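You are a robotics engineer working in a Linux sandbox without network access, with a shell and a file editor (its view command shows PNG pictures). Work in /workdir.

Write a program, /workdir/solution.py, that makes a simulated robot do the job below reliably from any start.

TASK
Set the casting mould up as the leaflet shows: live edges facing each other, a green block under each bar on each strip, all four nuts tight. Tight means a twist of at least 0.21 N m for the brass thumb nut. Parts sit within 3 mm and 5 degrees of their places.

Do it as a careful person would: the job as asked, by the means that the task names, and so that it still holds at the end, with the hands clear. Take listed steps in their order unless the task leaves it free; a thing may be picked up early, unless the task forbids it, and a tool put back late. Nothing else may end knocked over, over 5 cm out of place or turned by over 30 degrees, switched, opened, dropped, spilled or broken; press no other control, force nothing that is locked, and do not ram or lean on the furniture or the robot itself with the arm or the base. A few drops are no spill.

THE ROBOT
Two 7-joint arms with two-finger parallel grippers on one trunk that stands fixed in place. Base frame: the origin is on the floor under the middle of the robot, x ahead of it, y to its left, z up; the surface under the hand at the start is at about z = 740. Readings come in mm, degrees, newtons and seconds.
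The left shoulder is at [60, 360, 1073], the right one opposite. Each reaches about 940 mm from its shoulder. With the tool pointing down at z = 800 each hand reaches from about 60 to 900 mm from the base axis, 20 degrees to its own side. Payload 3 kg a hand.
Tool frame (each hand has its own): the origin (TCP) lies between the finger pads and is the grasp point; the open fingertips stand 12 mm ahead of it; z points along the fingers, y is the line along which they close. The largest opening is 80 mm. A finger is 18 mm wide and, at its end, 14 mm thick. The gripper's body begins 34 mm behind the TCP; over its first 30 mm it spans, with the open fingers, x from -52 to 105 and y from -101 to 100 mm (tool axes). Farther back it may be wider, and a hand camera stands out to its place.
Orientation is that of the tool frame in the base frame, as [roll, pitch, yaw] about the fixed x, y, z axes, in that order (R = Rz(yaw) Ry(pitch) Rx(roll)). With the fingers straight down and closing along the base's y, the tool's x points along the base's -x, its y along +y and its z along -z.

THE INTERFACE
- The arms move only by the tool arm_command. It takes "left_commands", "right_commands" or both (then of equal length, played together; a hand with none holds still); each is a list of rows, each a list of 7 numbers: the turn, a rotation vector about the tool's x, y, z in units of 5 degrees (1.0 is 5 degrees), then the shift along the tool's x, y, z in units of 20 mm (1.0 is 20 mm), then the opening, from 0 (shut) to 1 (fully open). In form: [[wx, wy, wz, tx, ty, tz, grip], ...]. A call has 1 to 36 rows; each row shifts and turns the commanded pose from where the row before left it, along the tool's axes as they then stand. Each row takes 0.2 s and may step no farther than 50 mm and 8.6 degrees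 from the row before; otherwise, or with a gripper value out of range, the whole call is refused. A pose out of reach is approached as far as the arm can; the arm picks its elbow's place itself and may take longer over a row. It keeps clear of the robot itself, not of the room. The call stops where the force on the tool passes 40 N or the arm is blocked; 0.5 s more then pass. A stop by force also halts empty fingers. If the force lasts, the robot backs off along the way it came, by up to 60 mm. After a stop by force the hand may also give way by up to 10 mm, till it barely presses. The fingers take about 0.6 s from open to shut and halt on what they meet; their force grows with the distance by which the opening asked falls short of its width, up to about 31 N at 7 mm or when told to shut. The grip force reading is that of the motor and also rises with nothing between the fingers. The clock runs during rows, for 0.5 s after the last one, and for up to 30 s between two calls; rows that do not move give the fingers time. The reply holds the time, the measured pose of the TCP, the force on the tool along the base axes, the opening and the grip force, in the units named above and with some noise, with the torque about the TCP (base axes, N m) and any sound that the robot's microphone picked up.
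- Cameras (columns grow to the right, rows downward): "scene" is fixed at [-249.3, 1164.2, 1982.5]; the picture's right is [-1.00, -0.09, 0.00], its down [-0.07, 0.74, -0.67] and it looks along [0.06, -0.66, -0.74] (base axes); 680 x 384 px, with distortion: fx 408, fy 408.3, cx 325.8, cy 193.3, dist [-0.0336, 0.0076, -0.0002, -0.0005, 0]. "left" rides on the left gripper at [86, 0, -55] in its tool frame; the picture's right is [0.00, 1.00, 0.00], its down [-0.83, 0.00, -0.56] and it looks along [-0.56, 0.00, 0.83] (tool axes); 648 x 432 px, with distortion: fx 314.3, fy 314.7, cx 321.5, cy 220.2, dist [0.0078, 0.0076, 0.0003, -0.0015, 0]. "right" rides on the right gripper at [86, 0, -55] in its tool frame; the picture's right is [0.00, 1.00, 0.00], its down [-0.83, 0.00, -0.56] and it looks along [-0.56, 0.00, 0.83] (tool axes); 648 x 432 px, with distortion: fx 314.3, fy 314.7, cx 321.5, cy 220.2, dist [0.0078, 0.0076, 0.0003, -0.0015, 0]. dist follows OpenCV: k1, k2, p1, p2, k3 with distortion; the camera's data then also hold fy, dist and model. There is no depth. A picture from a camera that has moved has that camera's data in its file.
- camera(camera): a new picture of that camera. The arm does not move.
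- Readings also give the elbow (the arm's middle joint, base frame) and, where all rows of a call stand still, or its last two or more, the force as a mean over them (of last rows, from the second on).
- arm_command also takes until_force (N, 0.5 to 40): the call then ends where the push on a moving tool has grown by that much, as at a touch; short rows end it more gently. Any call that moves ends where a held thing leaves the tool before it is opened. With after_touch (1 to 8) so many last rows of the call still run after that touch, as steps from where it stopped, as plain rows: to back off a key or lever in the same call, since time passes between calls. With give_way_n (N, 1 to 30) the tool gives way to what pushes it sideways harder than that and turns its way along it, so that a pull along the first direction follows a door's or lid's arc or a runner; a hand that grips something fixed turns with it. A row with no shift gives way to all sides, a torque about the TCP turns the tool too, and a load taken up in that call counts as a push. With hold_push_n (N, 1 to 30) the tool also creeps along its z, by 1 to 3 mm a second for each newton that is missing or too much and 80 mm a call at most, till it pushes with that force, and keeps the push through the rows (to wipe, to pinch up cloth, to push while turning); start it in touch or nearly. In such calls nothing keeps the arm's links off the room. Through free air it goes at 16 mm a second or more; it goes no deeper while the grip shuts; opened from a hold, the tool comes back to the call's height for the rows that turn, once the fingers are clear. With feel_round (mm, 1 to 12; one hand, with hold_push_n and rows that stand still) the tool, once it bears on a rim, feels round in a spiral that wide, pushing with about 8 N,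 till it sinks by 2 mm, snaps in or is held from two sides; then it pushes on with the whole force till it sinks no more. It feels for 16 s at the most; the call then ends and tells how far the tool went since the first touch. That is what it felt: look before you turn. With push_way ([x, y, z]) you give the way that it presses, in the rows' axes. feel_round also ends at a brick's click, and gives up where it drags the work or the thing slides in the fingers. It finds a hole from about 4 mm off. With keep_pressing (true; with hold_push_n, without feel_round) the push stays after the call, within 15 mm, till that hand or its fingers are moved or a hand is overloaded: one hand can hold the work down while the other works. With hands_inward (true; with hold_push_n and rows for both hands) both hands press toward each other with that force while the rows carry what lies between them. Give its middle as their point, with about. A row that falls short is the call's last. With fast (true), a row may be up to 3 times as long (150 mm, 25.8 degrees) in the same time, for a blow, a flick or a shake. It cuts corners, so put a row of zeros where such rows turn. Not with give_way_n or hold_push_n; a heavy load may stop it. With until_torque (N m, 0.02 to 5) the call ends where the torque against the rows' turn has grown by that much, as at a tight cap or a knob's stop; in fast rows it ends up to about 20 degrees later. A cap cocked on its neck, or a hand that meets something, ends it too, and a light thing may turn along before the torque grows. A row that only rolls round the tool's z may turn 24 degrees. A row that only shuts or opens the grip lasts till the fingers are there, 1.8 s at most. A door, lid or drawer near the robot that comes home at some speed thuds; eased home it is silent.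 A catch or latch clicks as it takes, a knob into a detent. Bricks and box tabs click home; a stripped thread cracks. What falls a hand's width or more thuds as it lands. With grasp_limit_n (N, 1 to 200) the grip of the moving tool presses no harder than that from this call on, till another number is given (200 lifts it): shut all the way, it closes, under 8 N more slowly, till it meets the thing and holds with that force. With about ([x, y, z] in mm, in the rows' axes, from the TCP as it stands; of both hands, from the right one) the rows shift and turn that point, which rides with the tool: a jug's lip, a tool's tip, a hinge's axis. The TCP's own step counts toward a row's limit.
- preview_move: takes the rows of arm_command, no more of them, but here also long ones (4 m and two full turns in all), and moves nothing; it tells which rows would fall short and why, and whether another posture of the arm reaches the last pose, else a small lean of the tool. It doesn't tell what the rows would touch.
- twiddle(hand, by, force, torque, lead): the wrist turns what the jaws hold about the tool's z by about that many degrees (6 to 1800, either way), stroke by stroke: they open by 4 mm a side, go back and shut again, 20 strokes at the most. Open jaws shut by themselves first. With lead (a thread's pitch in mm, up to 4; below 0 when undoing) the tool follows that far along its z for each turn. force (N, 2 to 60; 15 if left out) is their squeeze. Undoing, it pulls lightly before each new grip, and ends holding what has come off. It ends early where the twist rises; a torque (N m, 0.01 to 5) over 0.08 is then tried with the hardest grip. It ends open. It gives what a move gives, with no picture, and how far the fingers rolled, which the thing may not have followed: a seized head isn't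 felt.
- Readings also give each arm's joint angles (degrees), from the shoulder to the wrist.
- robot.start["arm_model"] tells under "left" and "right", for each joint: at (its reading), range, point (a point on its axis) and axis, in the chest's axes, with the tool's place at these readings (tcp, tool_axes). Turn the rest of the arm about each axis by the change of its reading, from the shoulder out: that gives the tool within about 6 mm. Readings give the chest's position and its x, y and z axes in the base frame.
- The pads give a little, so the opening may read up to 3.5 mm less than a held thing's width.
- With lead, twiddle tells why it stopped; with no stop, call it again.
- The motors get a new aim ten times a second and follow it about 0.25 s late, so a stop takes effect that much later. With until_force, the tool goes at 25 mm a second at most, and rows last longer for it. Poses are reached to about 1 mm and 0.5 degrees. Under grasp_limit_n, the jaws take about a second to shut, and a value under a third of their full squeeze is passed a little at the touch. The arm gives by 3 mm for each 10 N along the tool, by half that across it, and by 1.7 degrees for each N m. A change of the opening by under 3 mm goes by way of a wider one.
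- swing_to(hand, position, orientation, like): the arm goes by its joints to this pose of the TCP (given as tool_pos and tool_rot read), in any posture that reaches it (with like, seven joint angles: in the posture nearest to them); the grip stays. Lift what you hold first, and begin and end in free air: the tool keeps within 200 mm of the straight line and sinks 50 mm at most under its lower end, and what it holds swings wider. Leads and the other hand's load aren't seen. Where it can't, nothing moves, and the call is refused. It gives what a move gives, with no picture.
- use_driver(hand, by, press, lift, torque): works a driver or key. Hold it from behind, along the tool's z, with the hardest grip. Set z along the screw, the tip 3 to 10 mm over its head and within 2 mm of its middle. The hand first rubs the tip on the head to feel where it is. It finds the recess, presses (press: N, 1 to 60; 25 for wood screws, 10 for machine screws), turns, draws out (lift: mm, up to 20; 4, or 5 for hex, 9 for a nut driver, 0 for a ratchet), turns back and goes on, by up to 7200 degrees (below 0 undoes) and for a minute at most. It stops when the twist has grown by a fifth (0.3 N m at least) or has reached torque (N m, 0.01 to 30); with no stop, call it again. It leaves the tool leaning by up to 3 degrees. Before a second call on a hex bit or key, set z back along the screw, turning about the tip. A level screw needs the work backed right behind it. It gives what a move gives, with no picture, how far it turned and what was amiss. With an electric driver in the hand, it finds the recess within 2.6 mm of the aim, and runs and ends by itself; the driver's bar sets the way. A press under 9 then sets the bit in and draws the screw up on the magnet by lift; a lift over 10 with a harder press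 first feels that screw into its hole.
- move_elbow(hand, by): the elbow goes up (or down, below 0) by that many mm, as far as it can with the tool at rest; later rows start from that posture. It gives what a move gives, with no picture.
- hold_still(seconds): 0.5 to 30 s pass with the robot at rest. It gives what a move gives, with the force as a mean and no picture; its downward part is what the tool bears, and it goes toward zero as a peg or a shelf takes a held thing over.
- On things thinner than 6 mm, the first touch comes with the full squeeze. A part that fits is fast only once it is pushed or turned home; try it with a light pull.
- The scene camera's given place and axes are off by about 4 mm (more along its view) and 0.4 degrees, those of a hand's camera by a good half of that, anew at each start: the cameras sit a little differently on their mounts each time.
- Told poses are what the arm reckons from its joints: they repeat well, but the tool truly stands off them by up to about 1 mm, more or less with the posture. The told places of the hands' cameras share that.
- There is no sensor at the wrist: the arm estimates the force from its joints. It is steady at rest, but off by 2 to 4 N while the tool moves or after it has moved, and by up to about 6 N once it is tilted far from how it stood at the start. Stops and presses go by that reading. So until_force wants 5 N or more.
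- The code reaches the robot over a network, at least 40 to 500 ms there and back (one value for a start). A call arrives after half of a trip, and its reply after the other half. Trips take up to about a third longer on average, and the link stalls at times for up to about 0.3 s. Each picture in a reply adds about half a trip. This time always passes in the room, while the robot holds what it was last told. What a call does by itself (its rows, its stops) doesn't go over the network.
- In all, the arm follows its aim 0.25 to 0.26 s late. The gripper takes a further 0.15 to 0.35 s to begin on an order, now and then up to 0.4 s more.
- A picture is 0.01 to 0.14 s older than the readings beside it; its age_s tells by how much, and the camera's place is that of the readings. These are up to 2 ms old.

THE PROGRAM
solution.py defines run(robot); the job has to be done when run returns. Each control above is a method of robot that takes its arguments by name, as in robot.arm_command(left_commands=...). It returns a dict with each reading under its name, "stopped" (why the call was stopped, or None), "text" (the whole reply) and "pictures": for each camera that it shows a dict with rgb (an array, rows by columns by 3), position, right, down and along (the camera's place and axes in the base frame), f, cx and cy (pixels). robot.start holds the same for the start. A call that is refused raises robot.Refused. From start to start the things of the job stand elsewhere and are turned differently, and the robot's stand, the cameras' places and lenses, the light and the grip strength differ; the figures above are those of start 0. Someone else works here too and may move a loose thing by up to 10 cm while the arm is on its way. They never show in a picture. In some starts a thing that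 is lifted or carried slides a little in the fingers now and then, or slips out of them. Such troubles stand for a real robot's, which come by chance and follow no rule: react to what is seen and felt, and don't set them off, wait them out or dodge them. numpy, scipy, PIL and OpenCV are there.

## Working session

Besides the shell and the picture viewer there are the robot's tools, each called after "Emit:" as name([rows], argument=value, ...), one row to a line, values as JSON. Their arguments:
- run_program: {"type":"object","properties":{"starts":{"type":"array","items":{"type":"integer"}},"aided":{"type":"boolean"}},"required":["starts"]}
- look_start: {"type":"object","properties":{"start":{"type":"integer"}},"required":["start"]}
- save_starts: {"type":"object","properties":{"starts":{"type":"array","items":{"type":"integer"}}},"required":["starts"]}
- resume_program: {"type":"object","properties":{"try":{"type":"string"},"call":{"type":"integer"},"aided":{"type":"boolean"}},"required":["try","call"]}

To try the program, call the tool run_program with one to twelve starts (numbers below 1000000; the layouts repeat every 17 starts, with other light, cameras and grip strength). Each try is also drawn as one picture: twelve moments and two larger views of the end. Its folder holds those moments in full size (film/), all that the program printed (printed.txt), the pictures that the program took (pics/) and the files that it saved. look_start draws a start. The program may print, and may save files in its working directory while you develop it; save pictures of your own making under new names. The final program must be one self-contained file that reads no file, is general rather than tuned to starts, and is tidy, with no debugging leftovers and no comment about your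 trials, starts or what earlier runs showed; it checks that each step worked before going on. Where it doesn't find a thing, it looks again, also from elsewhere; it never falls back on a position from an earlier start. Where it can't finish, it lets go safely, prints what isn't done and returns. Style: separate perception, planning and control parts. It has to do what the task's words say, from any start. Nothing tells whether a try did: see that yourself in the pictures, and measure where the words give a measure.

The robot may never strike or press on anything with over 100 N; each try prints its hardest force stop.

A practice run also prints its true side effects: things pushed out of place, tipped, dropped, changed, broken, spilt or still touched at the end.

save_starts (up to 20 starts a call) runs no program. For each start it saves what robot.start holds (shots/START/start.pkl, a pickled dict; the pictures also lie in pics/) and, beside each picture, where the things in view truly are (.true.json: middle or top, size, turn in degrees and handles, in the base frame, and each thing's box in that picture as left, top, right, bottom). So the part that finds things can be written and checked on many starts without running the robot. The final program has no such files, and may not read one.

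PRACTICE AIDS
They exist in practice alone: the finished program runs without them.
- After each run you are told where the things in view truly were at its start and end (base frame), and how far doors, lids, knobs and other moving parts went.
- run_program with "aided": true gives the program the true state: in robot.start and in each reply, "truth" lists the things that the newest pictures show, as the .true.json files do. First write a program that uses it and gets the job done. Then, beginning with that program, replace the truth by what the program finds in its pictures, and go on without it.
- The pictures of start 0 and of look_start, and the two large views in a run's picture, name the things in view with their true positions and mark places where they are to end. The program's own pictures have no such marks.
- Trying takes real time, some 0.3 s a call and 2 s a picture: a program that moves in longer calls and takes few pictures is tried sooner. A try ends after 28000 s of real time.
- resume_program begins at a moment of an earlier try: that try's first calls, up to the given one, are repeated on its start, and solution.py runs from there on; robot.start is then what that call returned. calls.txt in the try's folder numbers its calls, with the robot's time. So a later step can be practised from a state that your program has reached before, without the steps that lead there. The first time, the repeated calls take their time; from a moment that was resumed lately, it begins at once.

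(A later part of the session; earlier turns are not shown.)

```bash
cd /workdir && cat src/00_head.py src/10_geometry.py src/20_vision.py
```

```text
"""Set up the casting mould: strips, long walls, short walls, blocks, bars, nuts.

The file has five parts: geometry, perception, planning, control and the job itself.
Lengths are in mm and angles in degrees; a pose is a 4 x 4 matrix in the robot's base frame.
"""
import collections
import contextlib
import functools
import itertools
import math
from dataclasses import dataclass, field, replace

import cv2
import numpy as np
from scipy.spatial import ConvexHull
from scipy.spatial.transform import Rotation


# ======================================================================================
# Geometry: poses, and the shapes of the parts and of the gripper
# ======================================================================================

UP = np.array([0.0, 0.0, 1.0])
DOWN = np.diag([-1.0, 1.0, -1.0, 1.0])
TABLE_Z = 740.0
BOARD_HEIGHT = 9.0
PLATE = 18.0
FULL_OPENING = 80.0
GROOVE_DEPTH = 6.0
STUD_X, STUD_Y, STUD_TOP = 55.0, 77.0, 76.0
STUDS = [(sx * STUD_X, sy * STUD_Y) for sx in (-1, 1) for sy in (-1, 1)]


def shift(x=0.0, y=0.0, z=0.0):
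    pose = np.eye(4)
    pose[:3, 3] = x, y, z
    return pose


def turn(x=0.0, y=0.0, z=0.0):
    """The pose of a rotation vector given in degrees."""
    pose = np.eye(4)
    pose[:3, :3] = Rotation.from_rotvec([x, y, z], degrees=True).as_matrix()
    return pose


def inverse(pose):
    result = np.eye(4)
    result[:3, :3] = pose[:3, :3].T
    result[:3, 3] = -pose[:3, :3].T @ pose[:3, 3]
    return result


def transform(pose, points):
    return np.asarray(points, float) @ pose[:3, :3].T + pose[:3, 3]


def rotation_vector(pose):
    return Rotation.from_matrix(pose[:3, :3]).as_rotvec(degrees=True)


def unit(vectors):
    vectors = np.asarray(vectors, float)
    return vectors / np.maximum(np.linalg.norm(vectors, axis=-1, keepdims=True), 1e-9)


def heading(pose):
    """The direction of a pose's x axis, seen from above."""
    return math.degrees(math.atan2(pose[1, 0], pose[0, 0]))


def tilt(pose):
    return math.degrees(math.acos(np.clip(pose[2, 2], -1.0, 1.0)))


def wrap(angle, period=360.0):
    return (angle + period / 2) % period - period / 2


def distance(a, b):
    return float(np.linalg.norm(a[:3, 3] - b[:3, 3]))


def angle_between(a, b):
    return math.degrees(math.acos(np.clip((np.sum(a[:3, :3] * b[:3, :3]) - 1) / 2, -1.0, 1.0)))


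def raised(pose, height):
    return shift(z=height) @ pose


def upright(pose):
    """The pose with its z axis turned straight up by the shortest way."""
    axis = np.cross(pose[:3, 2], UP)
    if np.linalg.norm(axis) < 1e-6:
        axis = pose[:3, 1]
    result = turn(*(unit(axis) * tilt(pose))) @ pose
    result[:3, 3] = pose[:3, 3]
    return result


def rectangle(half_x, half_y, x=0.0, y=0.0):
    return np.array([(-1, -1), (1, -1), (1, 1), (-1, 1)]) * (half_x, half_y) + (x, y)


def circle(radius, count, x=0.0, y=0.0):
    angles = np.arange(count) * 2 * np.pi / count
    return radius * np.c_[np.cos(angles), np.sin(angles)] + (x, y)


def extrude(outline, low, high):
    return np.vstack([np.c_[outline, np.full(len(outline), z)] for z in (low, high)])


class Solid:
    """A convex body, kept as its corners and its bounding planes."""

    def __init__(self, corners):
        self.corners = np.asarray(corners, float)
        self.planes = np.unique(ConvexHull(self.corners).equations.round(6), axis=0)

    def depth_outside(self, points):
        return (points @ self.planes[:, :3].T + self.planes[:, 3]).max(axis=-1)

    def skin(self, spacing):
        """Points all over the surface."""
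        points = []
        for triangle in self.corners[ConvexHull(self.corners).simplices]:
            count = math.ceil(np.linalg.norm(triangle - np.roll(triangle, 1, axis=0), axis=1).max() / spacing)
            a, b = np.triu_indices(count + 1)
            points.append(np.c_[a, b - a, count - b] @ triangle / count)
        points = np.vstack(points)
        outer_first = points[np.argsort(-np.linalg.norm(points - points.mean(axis=0), axis=1))]
        return outer_first[np.unique(np.round(outer_first / spacing), axis=0, return_index=True)[1]]

    def hides(self, points, eye, margin):
        """Which points are behind or in the body, grown by the margin, as seen from the eye."""
        start = points @ self.planes[:, :3].T + self.planes[:, 3] - margin
        slope = (eye - points) @ self.planes[:, :3].T
        slope = np.where(np.abs(slope) < 1e-9, 1e-9, slope)
        crossing = -start / slope
        enters = np.where(slope < 0, crossing, 0.0).max(axis=1)
        leaves = np.where(slope > 0, crossing, 1.0).min(axis=1)
        return np.maximum(enters, 0.0) < np.minimum(leaves, 1.0)


class Shape:
    """A part in its own frame: convex solids, and sample points along its edges.

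    An edge sample holds a point, its tangent, the normals of the two faces that meet there,
    the radius by which the edge is rounded, and whether it is the rim of a recess.
    """

    def __init__(self, size, step, finest=3.5):
        self.size = np.array(size, float)
        self.step, self.finest = step, finest
        self.solids, self.self_hiding, self.coloured = [], [], []
        self.edges = np.zeros((0, 14))

    def skin(self):
        return np.vstack([solid.skin(0.6 * self.step) for solid in self.solids])

    def add_edge(self, a, b, normal_a, normal_b, radius=0.0, recess=False, step=None):
        a, b = np.asarray(a, float), np.asarray(b, float)
        count = max(1, round(np.linalg.norm(b - a) / (step or self.step)))
        inset = radius * (np.asarray(normal_a, float) + normal_b)
        points = a + (b - a) * ((np.arange(count) + 0.5) / count)[:, None] - inset
        rest = np.r_[unit(b - a), normal_a, normal_b, radius, recess]
        self.edges = np.vstack([self.edges, np.c_[points, np.tile(rest, (count, 1))]])

    def add_rim(self, outline, z, facing, radius=0.0, recess=False):
        """The border of a level face (outline anticlockwise) that looks up (1) or down (-1)."""
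        for a, b in zip(outline, np.roll(outline, -1, axis=0)):
            side = unit([b[1] - a[1], a[0] - b[0], 0.0]) * (-1 if recess else 1)
            step = min(self.step, max(np.linalg.norm(b - a) / 3, self.finest))
            self.add_edge((*a, z), (*b, z), facing * UP, side, radius, recess, step)

    def add_prism(self, outline, low, high, radius=0.0):
        self.add_rim(outline, high, 1, radius)
        self.add_rim(outline, low, -1, radius)
        for before, corner, after in zip(np.roll(outline, 1, axis=0), outline, np.roll(outline, -1, axis=0)):
            first, second = unit(corner - before), unit(after - corner)
            if first[0] * second[1] - first[1] * second[0] > 0.05:
                sharp = first @ second < 0.5
                self.add_edge((*corner, low), (*corner, high), (first[1], -first[0], 0.0),
                              (second[1], -second[0], 0.0), radius * sharp, step=min(self.step, 5.0))
        self.solids.append(Solid(extrude(outline, low, high)))


def base_shape():
    """The base plate; its origin is the middle of its top face."""
    shape = Shape((290, 190, PLATE), 9.0)
    shape.add_rim(rectangle(145, 95), 0.0, 1)
    shape.add_rim(rectangle(99.4, 49.4), 0.0, 1)
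    half = np.array([(125.6, -62.6), (125.6, -49.4), (112.6, -49.4), (112.6, 49.4), (125.6, 49.4), (125.6, 62.6)])
    shape.add_rim(np.vstack([half, -half]), 0.0, 1, recess=True)
    shape.edges[:, 13] = 1.0
    shape.solids = [Solid(extrude(rectangle(145, 95), -PLATE, 0.0))]
    shape.self_hiding = [Solid(extrude(circle(6.0, 8, x, y), 0.0, STUD_TOP)) for x, y in STUDS]
    shape.solids += [Solid(extrude(circle(4.2, 8, x, y), 0.0, STUD_TOP)) for x, y in STUDS]
    shape.coloured = [extrude(rectangle(145, 95), 0.0, 0.0)]
    return shape


def wall_shape(length, slotted):
    """A wall; the long one has two slots in its -y face."""
    shape = Shape((length, 12, 42), 7.0 if slotted else 5.0, finest=1.4)
    outline = rectangle(length / 2, 6)
    if slotted:
        slots = [(x + dx, y) for x in (-106, 106) for dx, y in ((-6.6, -6), (-6.6, -2), (6.6, -2), (6.6, -6))]
        outline = np.vstack([outline[:1], slots, outline[1:]])
    shape.add_prism(outline, -21, 21, radius=0.6)
    shape.coloured = [shape.solids[0].corners]
    return shape


def strip_shape(live_edge):
    """A timber strip with its sawn face at +y and its live edge toward -y."""
    shape = Shape((196, 38, 24), 7.0)
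    outline = np.vstack([np.c_[np.r_[-98, np.arange(-84, 85, 12), 98], live_edge], [(98, 19), (-98, 19)]])
    shape.add_prism(outline, -12, 12)
    shape.live_edge = outline[:-2]
    shape.coloured = [extrude(rectangle(98, 14.5, y=4.5), 12, 12)]
    return shape


def bar_shape():
    shape = Shape((184, 22, 12), 6.0)
    shape.add_prism(rectangle(92, 11), -6, 6, radius=0.3)
    for x in (-STUD_Y, STUD_Y):
        for facing in (1, -1):
            shape.add_rim(circle(5.05, 12, x), 6 * facing, facing, recess=True)
    shape.coloured = [extrude(rectangle(70, 11), 6, 6)]
    return shape


def block_shape():
    shape = Shape((24, 24, 22), 4.0)
    shape.add_prism(circle(12.05, 28), -11, 11, radius=1.2)
    shape.coloured = [shape.solids[0].corners]
    return shape


def nut_shape():
    """A knurled disc with a narrow collar below it."""
    shape = Shape((29, 29, 15), 4.0)
    shape.add_prism(circle(14.1, 28), -2.5, 7.5, radius=0.6)
    shape.add_prism(circle(7.8, 16), -7.5, -2.5)
    shape.edges = shape.edges[(np.abs(shape.edges[:, 2] + 2.5) > 0.01)]
    for facing in (1, -1):
        shape.add_rim(circle(4.3, 12), 7.5 * facing, facing, recess=True)
    shape.self_hiding = [Solid(extrude(circle(12.5, 12), -1.5, 6.0))]
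    shape.coloured = [solid.corners for solid in shape.solids]
    return shape


SHAPES = {
    "base": base_shape(),
    "red strip": strip_shape([-11.1, -12.8, -14.8, -16.8, -18.3, -18.9, -18.3, -16.3, -14.0, -13.8, -12.2,
                              -11.1, -10.5, -11.0, -12.0, -14.0, -17.4]),
    "yellow strip": strip_shape([-15.9, -16.7, -17.0, -18.4, -18.8, -15.3, -13.2, -12.2, -11.0, -10.0, -9.9,
                                 -11.2, -13.2, -13.5, -14.7, -16.6, -18.7]),
    "long wall": wall_shape(250, slotted=True),
    "short wall": wall_shape(106, slotted=False),
    "block": block_shape(),
    "bar": bar_shape(),
    "nut": nut_shape(),
}
ROUND = ("block", "nut")


def lowest(kind, pose):
    return min(transform(pose, solid.corners)[:, 2].min() for solid in SHAPES[kind].solids)


def lying_roll(kind, pose):
    """The quarter turns about its length, in degrees, that bring a long part's frame upright."""
    return 0 if kind in ROUND else 90 * round(math.degrees(math.atan2(-pose[2, 1], pose[2, 2])) / 90)


def finger_boxes(opening):
    """The fingers as boxes in the tool frame: rows of middle and half size."""
    gap = opening / 2
    boxes = [(0, gap + 7.0, 2, 9, 7.0, 10), (0, gap + 12, -14, 10, 8, 6), (0, gap + 18, -29, 10.5, 9, 9)]
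    return np.array([(x, side * y, z, a, b, c) for side in (-1, 1) for x, y, z, a, b, c in boxes])


HAND_BOXES = np.array([(0, 0, -46, 22, 102, 11), (0, 0, -80, 32, 102, 25), (-41, 0, -67, 12, 18, 20),
                       (91, 0, -68, 18, 14, 17), (55, 0, -88, 25, 8, 12), (0, 0, -170, 55, 55, 65)], float)
BOX_SIGNS = np.array(list(itertools.product((-1, 1), repeat=3)))


def box_corners(boxes):
    return boxes[:, None, :3] + BOX_SIGNS * boxes[:, None, 3:]


# ======================================================================================
# Perception, 1: pictures, colours and the fitting of a known shape to its edges
# ======================================================================================

def ramp(values, low, high):
    return np.clip((values - low) / (high - low), 0.0, 1.0)


def glints(rgb, metal):
    """The small, very bright patches that border on the metal's own colour."""
    bright = (rgb[..., :2].min(axis=2) > 205).astype(np.uint8)
    count, labels, stats, _ = cv2.connectedComponentsWithStats(bright)
    beside = np.bincount(labels.ravel(), cv2.dilate(metal, np.ones((7, 7), np.uint8)).ravel(), count)
    keep = (stats[:, 2:4].max(axis=1) < 150) & (beside > 0.05 * stats[:, 4])
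    keep[0] = False
    return cv2.morphologyEx(np.maximum(metal, keep[labels]), cv2.MORPH_CLOSE, np.ones((3, 3), np.uint8))


def colour_map(rgb, kind):
    """For each pixel, how much it looks like the material of a kind of part (0 to 1)."""
    smooth = cv2.GaussianBlur(rgb, (0, 0), 0.7)
    haze = 4.0 if kind == "block" else -6.0
    red, green, blue = np.log(np.maximum(smooth - haze, 4.0)).transpose(2, 0, 1)
    warm, yellow = red - green, green - blue
    if kind == "base":
        return ramp(-np.hypot(warm, yellow), -0.24, -0.14) * ramp(smooth[..., 1], 60, 115)
    if kind == "bar":
        return ramp(blue - red, -0.28, -0.14) * ramp(warm, -0.26, -0.16) * ramp(red - blue, -0.45, -0.3)
    if kind.endswith("wall"):
        return ramp(-yellow, 0.14, 0.25) * ramp(-warm, 0.05, 0.2)
    if kind == "block":
        return ramp(yellow - warm / 2, 0.52, 0.66) * ramp(-warm, 0.24, 0.4) * ramp(smooth[..., 1], 18, 26)
    if kind == "red strip":
        return ramp(warm - yellow / 2, 0.33, 0.46) * ramp(yellow, -0.12, 0.02) * ramp(smooth[..., 0], 18, 36)
    if kind == "yellow strip":
        return ramp(yellow, 0.44, 0.56) * ramp(-warm, -0.5, -0.4) * ramp(warm, 0.03, 0.13) * ramp(smooth[..., 0], 40, 70)
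    if kind == "nut":
        return glints(rgb, ramp(yellow, 0.46, 0.68) * ramp(-warm, -0.55, -0.42) * ramp(warm, -0.25, -0.1))
    grey = np.hypot(warm, yellow) < 0.2
    warm, yellow = (shade - (np.median(shade[grey]) if grey.any() else 0.0) for shade in (warm, yellow))
    if kind == "mat":
        return ramp(yellow, 0.06, 0.12) * ramp(-warm, 0.12, 0.2)
    if kind == "cloth":
        return ramp(warm, 0.38, 0.46) * ramp(yellow, 0.1, 0.2)
    if kind == "basket":
        return np.maximum(ramp(-warm - yellow, 0.12, 0.2) * ramp(-yellow, 0.0, 0.05),
                          ramp(warm, 0.2, 0.3) * ramp(-yellow, 0.0, 0.1))
    return ramp(yellow, 0.15, 0.25) * ramp(warm, 0.04, 0.12) * ramp(-warm, -0.45, -0.38)


@dataclass
class Mount:
    """How a hand's camera truly sits, relative to where it is told to be."""
    correction: np.ndarray = field(default_factory=lambda: np.eye(4))
    calibrated: bool = False


class View:
    """A picture of a hand camera with the tool's pose and opening at that moment."""

    def __init__(self, picture, tool, opening, mount):
        self.pixels = np.asarray(picture["rgb"], np.uint8)
        self.height, self.width = self.pixels.shape[:2]
        self.focal = np.array([picture["f"], picture.get("fy", picture["f"])], float)
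        self.centre = np.array([picture["cx"], picture["cy"]], float)
        self.distortion = np.asarray(picture.get("dist", np.zeros(5)), float)
        self.told = shift(*picture["position"])
        axes = np.array([picture["right"], picture["down"], picture["along"]], float).T
        self.told[:3, :3] = Rotation.from_matrix(axes).as_matrix()
        self.tool, self.opening, self.mount = tool, opening, mount
        self.rgb = self.pixels.astype(np.float32)
        self._colours, self._clear = {}, {}

    @property
    def pose(self):
        return self.told @ self.mount.correction

    @property
    def eye(self):
        return self.pose[:3, 3]

    def colour(self, kind):
        if kind not in self._colours:
            self._colours[kind] = colour_map(self.rgb, kind).astype(np.float32)
        return self._colours[kind]

    def project(self, points):
        """Pixels and depths of points given in the base frame."""
        local = transform(inverse(self.pose), points)
        depth = np.maximum(local[..., 2], 1.0)
        x, y = np.clip(local[..., 0] / depth, -4, 4), np.clip(local[..., 1] / depth, -4, 4)
        k1, k2, p1, p2, k3 = self.distortion
        r2 = x * x + y * y
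        capped = np.minimum(r2, 2.0)
        scale = 1 + capped * (k1 + capped * (k2 + capped * k3))
        bent = np.stack([x * scale + 2 * p1 * x * y + p2 * (r2 + 2 * x * x),
                         y * scale + 2 * p2 * x * y + p1 * (r2 + 2 * y * y)], axis=-1)
        return bent * self.focal + self.centre, depth

    def paint(self, bodies):
        """The mask of convex bodies, each given by its corners in the base frame."""
        mask = np.zeros((self.height, self.width), np.uint8)
        for corners in bodies:
            pixels, depth = self.project(corners)
            if (depth > 5.0).sum() >= 3:
                hull = cv2.convexHull(np.round(pixels[depth > 5.0] * 8).astype(np.int32))
                cv2.fillConvexPoly(mask, hull, 1, shift=3)
        return mask

    def paint_things(self, things):
        """The mask of (kind, pose) pairs; of the base, only the studs."""
        return self.paint([transform(pose, solid.corners) for kind, pose in things
                           for solid in SHAPES[kind].solids[kind == "base":]])

    @property
    def clear(self):
        """The mask of pixels that show neither the fingers nor the picture's border."""
        calibrated = self.mount.calibrated
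        if calibrated not in self._clear:
            fingers = self.paint(transform(self.tool, box_corners(finger_boxes(self.opening))))
            grow = 9 if calibrated else 35
            clear = 1 - cv2.dilate(fingers, cv2.getStructuringElement(cv2.MORPH_ELLIPSE, (grow, grow)))
            clear[:4], clear[-3:], clear[:, :3], clear[:, -3:] = 0, 0, 0, 0
            self._clear[calibrated] = clear.astype(np.float32)
        return self._clear[calibrated]

    @staticmethod
    def sample(image, pixels, method=cv2.INTER_LINEAR):
        grid = np.asarray(pixels, np.float32).reshape(len(pixels), -1, 2)
        values = cv2.remap(image, grid, None, method, borderMode=cv2.BORDER_CONSTANT)
        return values.reshape(pixels.shape[:-1] + image.shape[2:])

    def shows(self, points):
        return self.sample(self.clear, self.project(points)[0]) > 0.99


def hidden_by(things, points, eye, margin):
    """Which points lie behind or right beside the things, given as (kind, pose) pairs."""
    hidden = np.zeros(len(points), bool)
    if not len(points):
        return hidden
    middle = points.mean(axis=0)
    spread = np.linalg.norm(points - middle, axis=1).max()
    for kind, pose in things:
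        along = np.clip((pose[:3, 3] - middle) @ (eye - middle) / np.sum((eye - middle) ** 2), 0, 1)
        if np.linalg.norm(pose[:3, 3] - middle - along * (eye - middle)) < spread + SHAPES[kind].size[0]:
            back = inverse(pose)
            for solid in SHAPES[kind].solids:
                hidden |= solid.hides(transform(back, points), transform(back, eye), margin)
    return hidden


def visible_edges(kind, pose, view, others):
    """The edge samples that a view should show: points and tangents in the part's frame,
    the way out of the part, and which of them lie on its outline."""
    shape = SHAPES[kind]
    core, tangent, normal_a, normal_b = (shape.edges[:, i:i + 3] for i in (0, 3, 6, 9))
    radius, recess = shape.edges[:, 12:13], shape.edges[:, 13] > 0
    eye = transform(inverse(pose), view.eye)
    sight = unit(eye - core)
    facing_a, facing_b = (normal_a * sight).sum(axis=1), (normal_b * sight).sum(axis=1)
    outline = (facing_a * facing_b < 0) & ~recess
    crease = (facing_a > 0.15) & ((facing_b > 0.15) | recess)
    upright_edge = np.abs(tangent[:, 2]) > 0.9
    crease &= ~upright_edge | ((normal_a * normal_b).sum(axis=1) < 0.5)
    middle = unit(normal_a + normal_b)
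    across = unit(np.cross(tangent, sight))
    across *= np.where((across * middle).sum(axis=1, keepdims=True) < 0, -1, 1)
    points = core + radius * np.where(outline[:, None], across, middle)
    keep = (outline | crease) & (np.abs((tangent * sight).sum(axis=1)) < 0.96)
    for solid in shape.self_hiding:
        keep &= ~solid.hides(points, eye, 0.0)
    world = transform(pose, points)
    keep &= view.shows(world)
    keep[keep] = ~hidden_by(others, world[keep], view.eye, 2.5 if kind == "base" else 0.8)
    return points[keep], tangent[keep], across[keep], outline[keep]


@dataclass
class Matches:
    """Edge samples of a part with the places where a picture shows those edges."""
    view: View
    points: np.ndarray
    pixels: np.ndarray
    normals: np.ndarray
    weights: np.ndarray
    outline: np.ndarray
    lengthwise: np.ndarray

    def residuals(self, pose):
        return ((self.view.project(transform(pose, self.points))[0] - self.pixels) * self.normals).sum(axis=1)

    def hits(self, pose):
        """Which samples have a clear edge within about a pixel, or 0.7 mm where that is more."""
        depth = self.view.project(transform(pose, self.points))[1]
        return (np.abs(self.residuals(pose)) < np.maximum(1.2, 0.7 * self.view.focal[0] / depth)) & (self.weights > 0.15)


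def match_edges(kind, pose, view, others, reach):
    """Search across each visible edge, up to `reach` mm, for the step in the picture."""
    points, tangents, outward, outline = visible_edges(kind, pose, view, others)
    if len(points) < 3:
        return None
    pixels, depth = view.project(transform(pose, points))
    along = unit(view.project(transform(pose, points + 0.2 * tangents))[0] - pixels)
    normals = np.c_[along[:, 1], -along[:, 0]]
    out = view.project(transform(pose, points + 0.2 * outward))[0] - pixels
    normals *= np.where((normals * out).sum(axis=1) < 0, -1, 1)[:, None]
    span = np.maximum(reach * view.focal[0] / depth, 2.0)
    spacing = np.maximum(span / 12, 0.4)
    offsets = spacing[:, None] * np.arange(-19, 20)
    line = pixels[:, None] + offsets[..., None] * normals[:, None]
    profile = sum(view.sample(view.rgb, line + side * along[:, None], cv2.INTER_CUBIC) for side in (-1, 0, 1)) / 3
    before, after = profile[:, 3:-7], profile[:, 7:-3]
    step = np.linalg.norm(after - before, axis=2)
    contrast = step / (np.linalg.norm(after + before, axis=2) / 2 + 40.0)
    colour = view.sample(view.colour(kind), line)
    inside, outside = np.maximum(colour[:, :-10], colour[:, 2:-8]), colour[:, 10:]
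    if kind == "base":
        evidence = np.where((before - after).sum(axis=2) > 0, 1.0, 0.0) * (0.2 + inside)
    elif kind == "bar":
        evidence = 0.3 + 0.7 * np.maximum(inside, outside)
    elif kind.endswith("strip"):
        evidence = 0.05 + np.where(outline[:, None], inside * (1 - 0.6 * outside), np.maximum(inside, outside))
    else:
        evidence = np.where(outline[:, None], 0.03 + inside * (1 - 0.8 * outside), 0.5 * np.maximum(inside, outside))
    offsets = offsets[:, 5:-5]
    usable = np.zeros(step.shape, bool)
    usable[:, 1:-1] = (step[:, 1:-1] >= step[:, :-2]) & (step[:, 1:-1] > step[:, 2:])
    usable &= (np.abs(offsets) <= span[:, None]) & (view.sample(view.clear, line[:, 5:-5]) > 0.99)
    strength = usable * np.tanh(contrast / 0.2) * evidence
    best = np.clip((strength * np.exp(-0.7 * (offsets / span[:, None]) ** 2)).argmax(axis=1), 1, step.shape[1] - 2)
    rows = np.arange(len(best))
    left, peak, right = (step[rows, best + i] for i in (-1, 0, 1))
    fine = np.clip(0.5 * (left - right) / np.minimum(left - 2 * peak + right, -1e-6), -1, 1)
    found = pixels + (offsets[rows, best] + fine * spacing)[:, None] * normals
    return Matches(view, points, found, normals, ramp(strength[rows, best], 0.05, 0.35), outline,
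                   np.abs(tangents[:, 0]) > 0.8)


def nudged(pose, step):
    """The pose after a shift (mm) and a turn (degrees) along its own axes."""
    return pose @ shift(*step[:3]) @ turn(*step[3:])


def pose_error(reference, pose):
    relative = inverse(reference) @ pose
    return np.r_[relative[:3, 3], rotation_vector(relative)]


def pose_jacobian(match, pose):
    """How the residuals of the matches change with a nudge of the part's pose."""
    view = match.view
    relative = inverse(view.pose) @ pose
    local = transform(relative, match.points)
    gradient = match.normals * view.focal / local[:, 2:]
    gradient = np.c_[gradient, -(gradient * local[:, :2]).sum(axis=1) / local[:, 2]]
    own = gradient @ relative[:3, :3]
    part = np.c_[own, np.radians(np.cross(match.points, own))]
    camera = -np.c_[gradient, np.radians(np.cross(local, gradient))]
    return part, camera


@dataclass
class Fit:
    """A part's pose as the pictures show it, and how well they bear it out."""
    pose: np.ndarray
    support: float = 0.0
    count: int = 0
    spread: np.ndarray = field(default_factory=lambda: np.full(6, 99.0))
    score: float = 0.0


def fit_shape(kind, guess, views, freedom, reach=4.0, others=(), mount=None):
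    """Refine a pose on the edges in the views. `freedom` is how far it may be off along and about
    its own axes. With a mount, that camera's seat on its hand is refined as well."""
    pose = guess.copy()
    prior = 1.0 / np.r_[freedom, (3.0, 3.0, 3.0, 0.3, 0.3, 0.3) if mount else ()] ** 2
    size = len(prior)
    reaches = [reach] + [reach * 0.6 ** i for i in range(8) if reach * 0.6 ** i > 1.0] + [0.8]
    for reach in reaches:
        matches = [m for m in (match_edges(kind, pose, view, others, reach) for view in views) if m]
        if not matches:
            return Fit(guess)
        for _ in range(3):
            offset = np.r_[pose_error(guess, pose), pose_error(np.eye(4), mount.correction) if mount else ()]
            normal, slope = np.diag(prior), prior * offset
            for match in matches:
                residuals = match.residuals(pose)
                scale = max(0.35, 0.25 * reach * match.view.focal[0] / np.linalg.norm(match.view.eye - pose[:3, 3]))
                weights = match.weights / (1 + (residuals / scale) ** 2) / max(scale, 0.7) ** 2
                jacobian = np.hstack(pose_jacobian(match, pose))[:, :size]
                normal = normal + jacobian.T @ (jacobian * weights[:, None])
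                slope = slope + jacobian.T @ (weights * residuals)
            step = -np.linalg.solve(normal, slope)
            pose = nudged(pose, step[:6])
            if mount:
                mount.correction = nudged(mount.correction, step[6:])
    hits = np.concatenate([m.hits(pose) for m in matches])
    votes = np.concatenate([np.where(m.outline | (kind == "base"), 1.0, 0.4) for m in matches])
    lengthwise = np.concatenate([m.lengthwise for m in matches])
    support = float(hits @ votes / (votes.sum() + 2.0))
    if kind not in ROUND and (~lengthwise).sum() > 10:
        support = math.sqrt(support * (hits @ (votes * ~lengthwise) + 1) / (votes @ ~lengthwise + 2))
    return Fit(pose, support, int(hits.sum()), np.sqrt(np.diag(np.linalg.inv(normal)))[:6])


def colour_agreement(kind, pose, views, others=()):
    """The share of the part's picture that has its colour, and of a band around it that has too."""
    shape = SHAPES[kind]
    sums = np.zeros(4)
    for view in views:
        body = view.paint([transform(pose, solid.corners) for solid in shape.solids])
        if not body.any():
            continue
        x, y, width, height = cv2.boundingRect(body)
        window = np.s_[max(y - 12, 0):y + height + 12, max(x - 12, 0):x + width + 12]
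        core = transform(pose, 0.8 * shape.skin)
        in_front = [thing for thing in others if hidden_by([thing], core, view.eye, -0.5).any()]
        unhidden, open_ground = (view.clear[window] * (1 - cv2.dilate(view.paint_things(things)[window], np.ones((3, 3))))
                                 for things in (in_front, others))
        face = view.paint([transform(pose, corners) for corners in shape.coloured])[window]
        inner = cv2.erode(face, np.ones((3, 3), np.uint8)) * unhidden
        band = int(np.clip(2.5 * view.focal[0] / np.linalg.norm(view.eye - pose[:3, 3]), 3, 8))
        grown = [cv2.dilate(body[window], np.ones((2 * n + 1, 2 * n + 1), np.uint8)) for n in (1, band + 1)]
        ring = (grown[1] - grown[0]) * open_ground
        colour = view.colour(kind)[window]
        sums += (colour * inner).sum(), inner.sum(), (colour * ring).sum(), ring.sum()
    return sums[0] / (sums[1] + 10.0), sums[2] / (sums[3] + 10.0)
```

```bash
cd /workdir && cat src/30_search.py src/35_bench.py
```

```text
# ======================================================================================
# Perception, 2: finding parts in a set of pictures
# ======================================================================================

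SURE_SCORE = {"bar": 0.72, "nut": 0.58, "block": 0.66}
FAIR_SCORE = 0.42


class Plan:
    """A square grid over a patch of the bench, onto which pictures are laid at a chosen height."""

    def __init__(self, low, high, cell):
        self.low, self.cell = np.array(low, float), cell
        self.xy = np.stack(np.meshgrid(*(np.arange(a, b, cell) for a, b in zip(low, high))), axis=-1)

    def lay(self, views, layer, heights):
        """The mean over the views of what `layer(view)` shows at all of the heights at once."""
        total, weight = 0.0, 0.0
        for view in views:
            pixels = [view.project(np.dstack([self.xy, np.full(self.xy.shape[:2], z)]))[0] for z in heights]
            value = np.min([view.sample(layer(view), p) for p in pixels], axis=0)
            seen = np.min([view.sample(view.clear, p) for p in pixels], axis=0)
            seen = seen / np.sum((self.xy - view.eye[:2]) ** 2 + (view.eye[2] - heights[0]) ** 2 / 2, axis=2)
            seen = seen[..., None] if value.ndim == 3 else seen
            total, weight = total + seen * value, weight + seen
        return (total / np.maximum(weight, 1e-12)).astype(np.float32)

    def cover(self, things, margin):
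        """The mask of cells under the things."""
        mask = np.zeros(self.xy.shape[:2], np.uint8)
        for kind, pose in things:
            for solid in SHAPES[kind].solids:
                cells = (transform(pose, solid.corners)[:, :2] - self.low) / self.cell
                cv2.fillConvexPoly(mask, cv2.convexHull(np.round(cells).astype(np.int32)), 1)
        return cv2.distanceTransform(1 - mask, cv2.DIST_L2, 3) <= margin / self.cell

    def peaks(self, image, template, length, width, count):
        """Where a template of this length and width fits best: (strength, x, y, heading)."""
        rows, columns = image.shape[:2]
        side = int(math.hypot(rows, columns))
        best, angles = np.zeros((rows, columns), np.float32), np.zeros((rows, columns))
        for angle in np.arange(0, 180, max(3.0, 500 / length)) if length > 30 else (0, 45):
            warp = cv2.getRotationMatrix2D((columns / 2, rows / 2), angle, 1.0)
            warp[:, 2] += (side - columns) / 2, (side - rows) / 2
            turned = cv2.warpAffine(image, warp, (side, side))

            def means(along, across, *offsets):
                blurred = cv2.blur(turned, (round(along / self.cell) | 1, round(across / self.cell) | 1))
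                return [np.roll(blurred, (-round(y / self.cell), -round(x / self.cell)), (0, 1)) for x, y in offsets]

            strength = cv2.warpAffine(template(means, length, width), warp, (columns, rows), flags=cv2.WARP_INVERSE_MAP)
            angles[strength > best] = angle
            best = np.maximum(best, strength)
        found = []
        while len(found) < count and best.max() > 0.1:
            cell = np.unravel_index(best.argmax(), best.shape)
            found.append((float(best[cell]), *self.xy[cell], angles[cell]))
            local = (self.xy - self.xy[cell]) @ turn(z=angles[cell])[:2, :2]
            best[(np.abs(local) < (0.5 * length + 6, 0.5 * width + 9)).all(axis=2)] = 0
        return found


def patch_template(means, length, width):
    """A patch of a colour with none of that colour around it."""
    flanks = means(length, 9, (0, width / 2 + 10), (0, -width / 2 - 10))
    ends = means(9, width, (length / 2 + 10, 0), (-length / 2 - 10, 0))
    return means(length, width, (0, 0))[0] - 0.3 * sum(flanks) - 0.15 * sum(ends)


def frame_template(means, length, width):
    """A patch of a colour whose middle may be covered."""
    inner = means(length - 6, 15, (0, width / 2 - 10), (0, 10 - width / 2))
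    inner += means(15, width - 6, (length / 2 - 10, 0), (10 - length / 2, 0))
    outer = means(length, 9, (0, width / 2 + 8), (0, -width / 2 - 8)) + means(9, width, (length / 2 + 8, 0), (-length / 2 - 8, 0))
    return (sum(inner) - 0.7 * sum(outer)) / 4


def bar_template(means, length, width):
    """A grey band, greyer, lighter or darker than both sides, with a dark spot near each end."""
    band, left, right = means(length - 50, 9, (0, 0), (0, width / 2 + 9), (0, -width / 2 - 9))
    steps = np.stack([band - left, band - right])
    ridge = np.maximum(steps[..., 1].min(axis=0), -steps[..., 1].max(axis=0))
    sides = np.maximum(steps[..., 0].min(axis=0), 0.6 * np.tanh(4 * ridge))
    spots = means(6, 6, (STUD_Y, 0), (STUD_Y - 15, 0), (-STUD_Y, 0), (15 - STUD_Y, 0))
    holes = np.minimum(*((spots[i + 1] - spots[i]) @ (0.3, 1.0) for i in (0, 2)))
    return (band[..., 0] * sides * (0.3 + 0.7 * np.tanh(5 * np.maximum(holes, 0)))).astype(np.float32)


def bar_layer(view):
    return np.dstack([view.colour("bar"), np.log((view.rgb[..., 1] + 20.0) / 140)])


def attitudes(kind, fallen):
    """The ways a part can rest: groups of turns that give the same outline from above."""
    half, over, side = turn(z=180), turn(x=180), turn(x=90)
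    if kind in ROUND or kind == "base" or (kind in ("bar", "short wall") and not fallen):
        return [[np.eye(4)]]
    if kind in ("bar", "short wall"):
        return [[np.eye(4)], [side]]
    if not fallen:
        return [[np.eye(4), half]]
    if kind == "long wall":
        return [[np.eye(4), half], [side, inverse(side)]]
    return [[np.eye(4), half, over, half @ over], [inverse(side), half @ inverse(side)]]


def judged(kind, fit, views, others):
    """The fit with its score: do both the edges and the colours bear it out?"""
    inside, around = colour_agreement(kind, fit.pose, views, others)
    if kind in ("bar", "base"):
        around = 0.0
    fit.score = fit.support * min(1.0, 0.2 + inside) * (1 - around) * min(1.0, fit.count / 15)
    if kind not in ROUND:
        rolled = math.degrees(math.asin(np.abs(fit.pose[2, 1:3]).min()))
        fit.score *= 1 - (0.05 if lying_roll(kind, fit.pose) else 0.3) * ramp(rolled, 3.0, 8.0)
    return fit


def showing(views, point, count):
    """The nearest few views that have the point in their picture."""
    def within(view):
        pixel, depth = view.project(point)
        return depth > 20 and -40 < pixel[0] < view.width + 40 and -40 < pixel[1] < view.height + 40
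    return sorted(filter(within, views), key=lambda view: np.linalg.norm(view.eye - point))[:count]


def refit(kind, guess, views, others, play=5.0):
    """Fit a resting part whose pose is known to within about `play` mm."""
    if kind in ROUND:
        freedom = (play, play, play, 8.0, 8.0, 0.01)
    elif kind == "base":
        freedom = (play, play, 0.5, 0.05, 0.05, play / 2)
    elif lying_roll(kind, guess):
        freedom = (play, play, play, 6.0, play / 2, play / 2)
    else:
        freedom = (play, play, play / 2, 1.0, 2.0, play / 2)
    return judged(kind, fit_shape(kind, guess, views, freedom, play, others), views, others)


def best_lean(kind, fit, views, others):
    """Try other leans of a part, unless it clearly fits as it is."""
    if fit.score > (0.85 if kind in ROUND else 0.6) or fit.score < 0.1:
        return fit
    middle, few = shift(*fit.pose[:3, 3]), views[:3]
    if kind in ROUND:
        leans = (30, 60, 90, 130) if kind == "nut" else (35, 90)
        turns = [np.eye(4), turn(x=180)] + [turn(z=z) @ turn(x=lean) for lean in leans for z in range(0, 360, 45)]
        starts, freedom, reach = [middle @ t for t in turns], (3, 3, 3, 12, 12, 0.01), 2.5
    else:
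        length = SHAPES[kind].size[0]
        starts = [middle @ turn(z=heading(fit.pose)) @ turn(y=math.degrees(math.asin(rise / length))) @ turn(x=roll)
                  for rise in (0, -18, 18, -38, 38) for roll in range(0, 180 if kind in ("bar", "short wall") else 360, 30)]
        freedom, reach = (8, 8, 8, 12, 4, 4), 8.0
    rough = [judged(kind, fit_shape(kind, start, few, freedom, reach, others), few, others) for start in starts]
    fits = [refit(kind, f.pose, views, others, 2.0) for f in sorted(rough, key=lambda f: -f.score)[:3]]
    return max([fit] + fits, key=lambda f: f.score - 0.03 * (tilt(f.pose) > 5))


def search(kind, views, plan, known, count, levels=(TABLE_Z, TABLE_Z + BOARD_HEIGHT), fallen=False):
    """Up to `count` parts of a kind that the views show on the plan, apart from the known things."""
    solid = [thing for thing in known if thing[0] != "base"]
    guesses = []
    for turns, level in itertools.product(attitudes(kind, fallen), levels):
        length, width, height = np.abs(turns[0][:3, :3]) @ SHAPES[kind].size
        top = level + height
        if kind == "bar":
            image, template = plan.lay(views, bar_layer, [top]), bar_template
        else:
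            heights = [top] if kind == "base" or kind.endswith("strip") else [level + 0.3 * height, top - 1]
            free = ~plan.cover([(k, pose) for k, pose in solid if level + 3 < pose[2, 3] < top + 12], 3)
            image, template = plan.lay(views, lambda view: view.colour(kind), heights) * free, patch_template
        if kind in ROUND:
            length, width = 0.85 * length, 0.85 * width
        for strength, x, y, angle in plan.peaks(image, template, length, width, count + 3):
            middle = shift(x, y, top if kind == "base" else level + height / 2) @ turn(z=angle)
            guesses += [(strength, middle @ t) for t in turns]
    strongest = max((strength for strength, _ in guesses), default=0.0)
    fits = [refit(kind, pose, showing(views, pose[:3, 3], 5), known, 5.0 if kind in ROUND else 8.0)
            for strength, pose in guesses if strength > 0.25 * strongest]

    def taken(fit):
        return any(overlap(kind, fit.pose, *thing) for thing in solid + [(kind, f.pose) for f in found])

    found, tries = [], itertools.count()
    for fit in sorted(fits, key=lambda fit: -fit.score):
        if fit.score > 0.1 and not taken(fit):
            near = showing(views, fit.pose[:3, 3], 5)
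            if kind not in ROUND:
                fit = refit(kind, fit.pose, near, known, 3.0)
            if kind in ROUND or fallen and sum(f.score > 0.6 for f in found) < count and next(tries) < 3:
                fit = best_lean(kind, fit, near, known)
            if fit.score > 0.3 and TABLE_Z - 6 < lowest(kind, fit.pose) < max(levels) + 12 and not taken(fit):
                found.append(fit)
    return sorted(found, key=lambda fit: -fit.score)[:count]


def search_laden_base(last, load, views):
    """The base within a hand's length of its last pose; `load` holds its parts, with poses in its own frame."""
    plan = Plan(last[:2, 3] - 330, last[:2, 3] + 330, 3.0)
    image = plan.lay(views, lambda view: view.colour("base"), [last[2, 3]])
    guesses = [last] + [shift(x, y, last[2, 3]) @ turn(z=heading(last) + wrap(angle - heading(last), 180))
                        for _, x, y, angle in plan.peaks(image, frame_template, *SHAPES["base"].size[:2], 3)]
    fits = [fit_shape("base", guess @ shift(x, y), views, (9, 9, 0.5, 0.05, 0.05, 4.5), 9.0,
                      [(kind, guess @ shift(x, y) @ pose) for kind, pose in load])
            for guess in guesses for x, y in ((0, 0), (12, 0), (-12, 0), (0, 12), (0, -12))]
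    return max((fit for fit in fits if fit.support > 0.4), key=lambda fit: fit.support, default=None)


def overlap(kind, pose, other_kind, other_pose):
    """Whether a part would stand well inside another thing."""
    line = np.outer(np.linspace(-0.4, 0.4, 9), (SHAPES[kind].size[0], 0, 0))
    points = transform(inverse(other_pose) @ pose, line)
    return bool(np.mean(SHAPES[other_kind].solids[0].depth_outside(points) < (10.0 if kind == other_kind else 5.0)) > 0.4)


def confirm(kind, guess, views, others):
    """The fit of a part that should be near the guess, or None if the views don't bear that out."""
    starts = [guess, guess @ turn(z=180)] if kind == "long wall" else [guess]
    for play in (3.0, 8.0):
        fit = max((refit(kind, start, views, others, play) for start in starts), key=lambda fit: fit.score)
        if kind in ROUND or lying_roll(kind, guess):
            fit = best_lean(kind, fit, views, others)
        if fit.score > (0.6 if kind in ROUND else 0.45):
            return fit
    return None


def fit_held(kind, guess, view, others):
    """The fit of a part between the fingers. One picture tells little about distance, so the simplest
    account wins: the part is where it was taken, or it has slid down, or it has moved along the pads."""
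    def fitted(along, down, swing, reach, drop=0.0):
        sideways = 1.5 if kind.endswith("strip") else 0.4
        freedom = (along, sideways, down, 0.7, swing, 0.01 if kind in ROUND else sideways)
        return judged(kind, fit_shape(kind, raised(guess, -drop), [view], freedom, reach, others), [view], others)

    best = fitted(0.3, 0.3, 0.4, 2.0)
    moved = np.linalg.norm(pose_error(guess, best.pose)[[0, 2]]) > 1.0
    if moved or best.score < 0.6:
        slid = max((fitted(0.3, play, play / 3, play) for play in (4.0, 10.0)), key=lambda fit: fit.score)
        if slid.pose[2, 3] < guess[2, 3] and slid.score > best.score + (-0.03 if moved else 0.1):
            best = slid
    for drop in (3.0, 6.0):
        slid = fitted(0.3, 1.5, 0.6, 2.0, drop)
        if best.pose[2, 3] - slid.pose[2, 3] > 2.8 and slid.count > best.count + 2 and slid.score > best.score + 0.02:
            best = slid
    for play in (4.0, 8.0, 14.0):
        if best.support < 0.35 if kind in ROUND else best.score < 0.6:
            best = max(best, fitted(play, play, 1.5 * play, play), key=lambda fit: fit.score + 0.17 * (fit is best))
    return best

# ======================================================================================
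# Perception, 3: what else is on the bench
# ======================================================================================

LEAFLET_WIDTH, LEAFLET_LENGTH, LEAFLET_LEAN = 420.0, 300.0, 60.0
MAT_SIZE, BOARD_SIZE = (420.0, 372.0), (300.0, 246.0)
BASKET_HEIGHT, CLOTH_HEIGHT, RIB_HEIGHT = 102.0, 70.0, 7.5


def leaflet_points(foot, across, up):
    """A grid of points on the face of the leaflet, whose lower edge runs along the foot's y."""
    rise, side = np.meshgrid(up, across, indexing="ij")
    return transform(foot @ turn(y=-LEAFLET_LEAN), np.dstack([rise, side, 0 * rise]))


def find_leaflet(views, base):
    """The foot of the leaning plane behind the base on which all views show the same drawing."""
    views = showing(views, base[:3, 3] + (250, 0, 60), 5)
    greys = [np.log(view.rgb[..., 1] + 20.0) for view in views]

    def laid(foot, across, up):
        for view, grey in zip(views, greys):
            pixels = view.project(leaflet_points(foot, across, up))[0]
            yield view.sample(grey, pixels), (view.sample(view.clear, pixels) > 0.99).astype(np.float32)

    def agreement(foot):
        details = [(grey - cv2.blur(grey * seen, (9, 9)) / (cv2.blur(seen, (9, 9)) + 1e-6)) * seen
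                   for grey, seen in laid(foot, np.arange(-170, 171, 4.0), np.arange(10, 200, 4.0))]
        own = sum(np.sum(detail ** 2) for detail in details)
        return (np.sum(sum(details) ** 2) - own) / (own + 1e-6)

    middle = shift(*base[:2, 3], TABLE_Z)
    foot = max((middle @ shift(x) @ turn(z=angle) for x in range(110, 300, 5) for angle in range(-15, 16, 3)),
               key=agreement)
    if agreement(foot) < 0.15:
        return None
    across = np.arange(-340, 341, 4.0)
    pictures = list(laid(foot, across, np.arange(10, 160, 4.0)))
    steps = sum(((grey[:, 3:] - grey[:, :-3]) * seen[:, 3:] * seen[:, :-3]).clip(-0.3, 0.3).sum(axis=0)
                for grey, seen in pictures)
    span = round(LEAFLET_WIDTH / 4)
    return foot @ shift(y=across[(steps[:-span] - steps[span:]).argmax()] + 6 + LEAFLET_WIDTH / 2)


def patches(mask, plan, least):
    """The mask without what is narrower than `least` mm."""
    size = round(least / plan.cell) | 1
    closed = cv2.morphologyEx(mask.astype(np.uint8), cv2.MORPH_CLOSE, np.ones((3, 3), np.uint8))
    return cv2.morphologyEx(closed, cv2.MORPH_OPEN, cv2.getStructuringElement(cv2.MORPH_ELLIPSE, (size, size)))


def filled(mask):
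    """The mask with each of its patches grown to its convex hull."""
    result = np.zeros_like(mask)
    for outline in cv2.findContours(mask, cv2.RETR_EXTERNAL, cv2.CHAIN_APPROX_SIMPLE)[0]:
        cv2.fillConvexPoly(result, cv2.convexHull(outline), 1)
    return result


def sheets(image, plan, size, count):
    """The masks of up to `count` rectangles of a known size that stand out in the image."""
    found = plan.peaks(image.astype(np.float32), patch_template, *size, count)
    return [(np.abs((plan.xy - (x, y)) @ turn(z=angle)[:2, :2]) < np.divide(size, 2)).all(axis=2)
            for strength, x, y, angle in found if strength > 0.35]


class Bench:
    """The bench apart from the parts: how high it is, and where there is room to put a thing down."""

    def __init__(self, views, plan, things):
        def seen(kind, *heights):
            return plan.lay(views, lambda view: view.colour(kind), [TABLE_Z + height for height in heights])

        self.plan = plan
        parts = plan.cover(things[1:], 6)
        cloth = patches((seen("cloth", 12) > 0.35) & ~parts, plan, 50)
        basket = filled(patches(seen("basket", 20, 100) > 0.5, plan, 75))
        inward = cv2.distanceTransform(cloth, cv2.DIST_L2, 3) * plan.cell
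        self.height = TABLE_Z + np.maximum(cloth * np.minimum(CLOTH_HEIGHT, 20 + 1.3 * inward),
                                           BASKET_HEIGHT * cv2.dilate(basket, np.ones((5, 5), np.uint8)))
        self.room, self.ribbed = np.zeros_like(parts), np.zeros_like(parts)
        for mat in sheets(np.where(plan.cover(things, 0), 0.7, seen("mat", 0)), plan, MAT_SIZE, 1):
            self.room |= mat
        wood = seen("wood", BOARD_HEIGHT)
        grey = plan.lay(views, lambda view: np.log(view.rgb[..., 1] + 20.0), [TABLE_Z + BOARD_HEIGHT + 3])
        lines = cv2.morphologyEx(grey, cv2.MORPH_BLACKHAT, np.ones((5, 5), np.uint8)) > 0.15
        for board in sheets(np.where(parts, 0.6, wood), plan, BOARD_SIZE, 2):
            self.height[board] = np.maximum(self.height[board], TABLE_Z + BOARD_HEIGHT)
            inner = cv2.erode(board.astype(np.uint8), np.ones((9, 9), np.uint8)) > 0
            ribbed = (inner & lines & ~plan.cover(things, 20)).sum() > 8
            self.room[board], self.ribbed[inner] = not ribbed, ribbed
        self.leaflet = find_leaflet(views, things[0][1])
        self.points = self.raised_points()

    def is_ribbed(self, point):
        column, row = np.clip(np.round((point - self.plan.low) / self.plan.cell), 0, np.subtract(self.ribbed.shape[::-1], 1))
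        return bool(self.ribbed[int(row), int(column)])

    def raised_points(self):
        """Points on all that stands above the table."""
        covered = self.height > TABLE_Z
        points = [np.c_[self.plan.xy[covered], self.height[covered]]]
        for z in np.arange(TABLE_Z + 15, self.height.max(), 12.0):
            above = (self.height > z).astype(np.uint8)
            rim = above > cv2.erode(above, np.ones((3, 3), np.uint8))
            points.append(np.c_[self.plan.xy[rim], np.full(rim.sum(), z)])
        if self.leaflet is not None:
            half = LEAFLET_WIDTH / 2 + 5
            face = leaflet_points(self.leaflet, np.arange(-half, half + 1, 8.0), np.arange(0, LEAFLET_LENGTH, 8.0))
            points += [face.reshape(-1, 3)]
            points += [edge + self.leaflet[:3, 0] * depth for edge in (face[:, 0], face[:, -1]) for depth in (15, 30, 45, 60)]
        return np.vstack(points)
```

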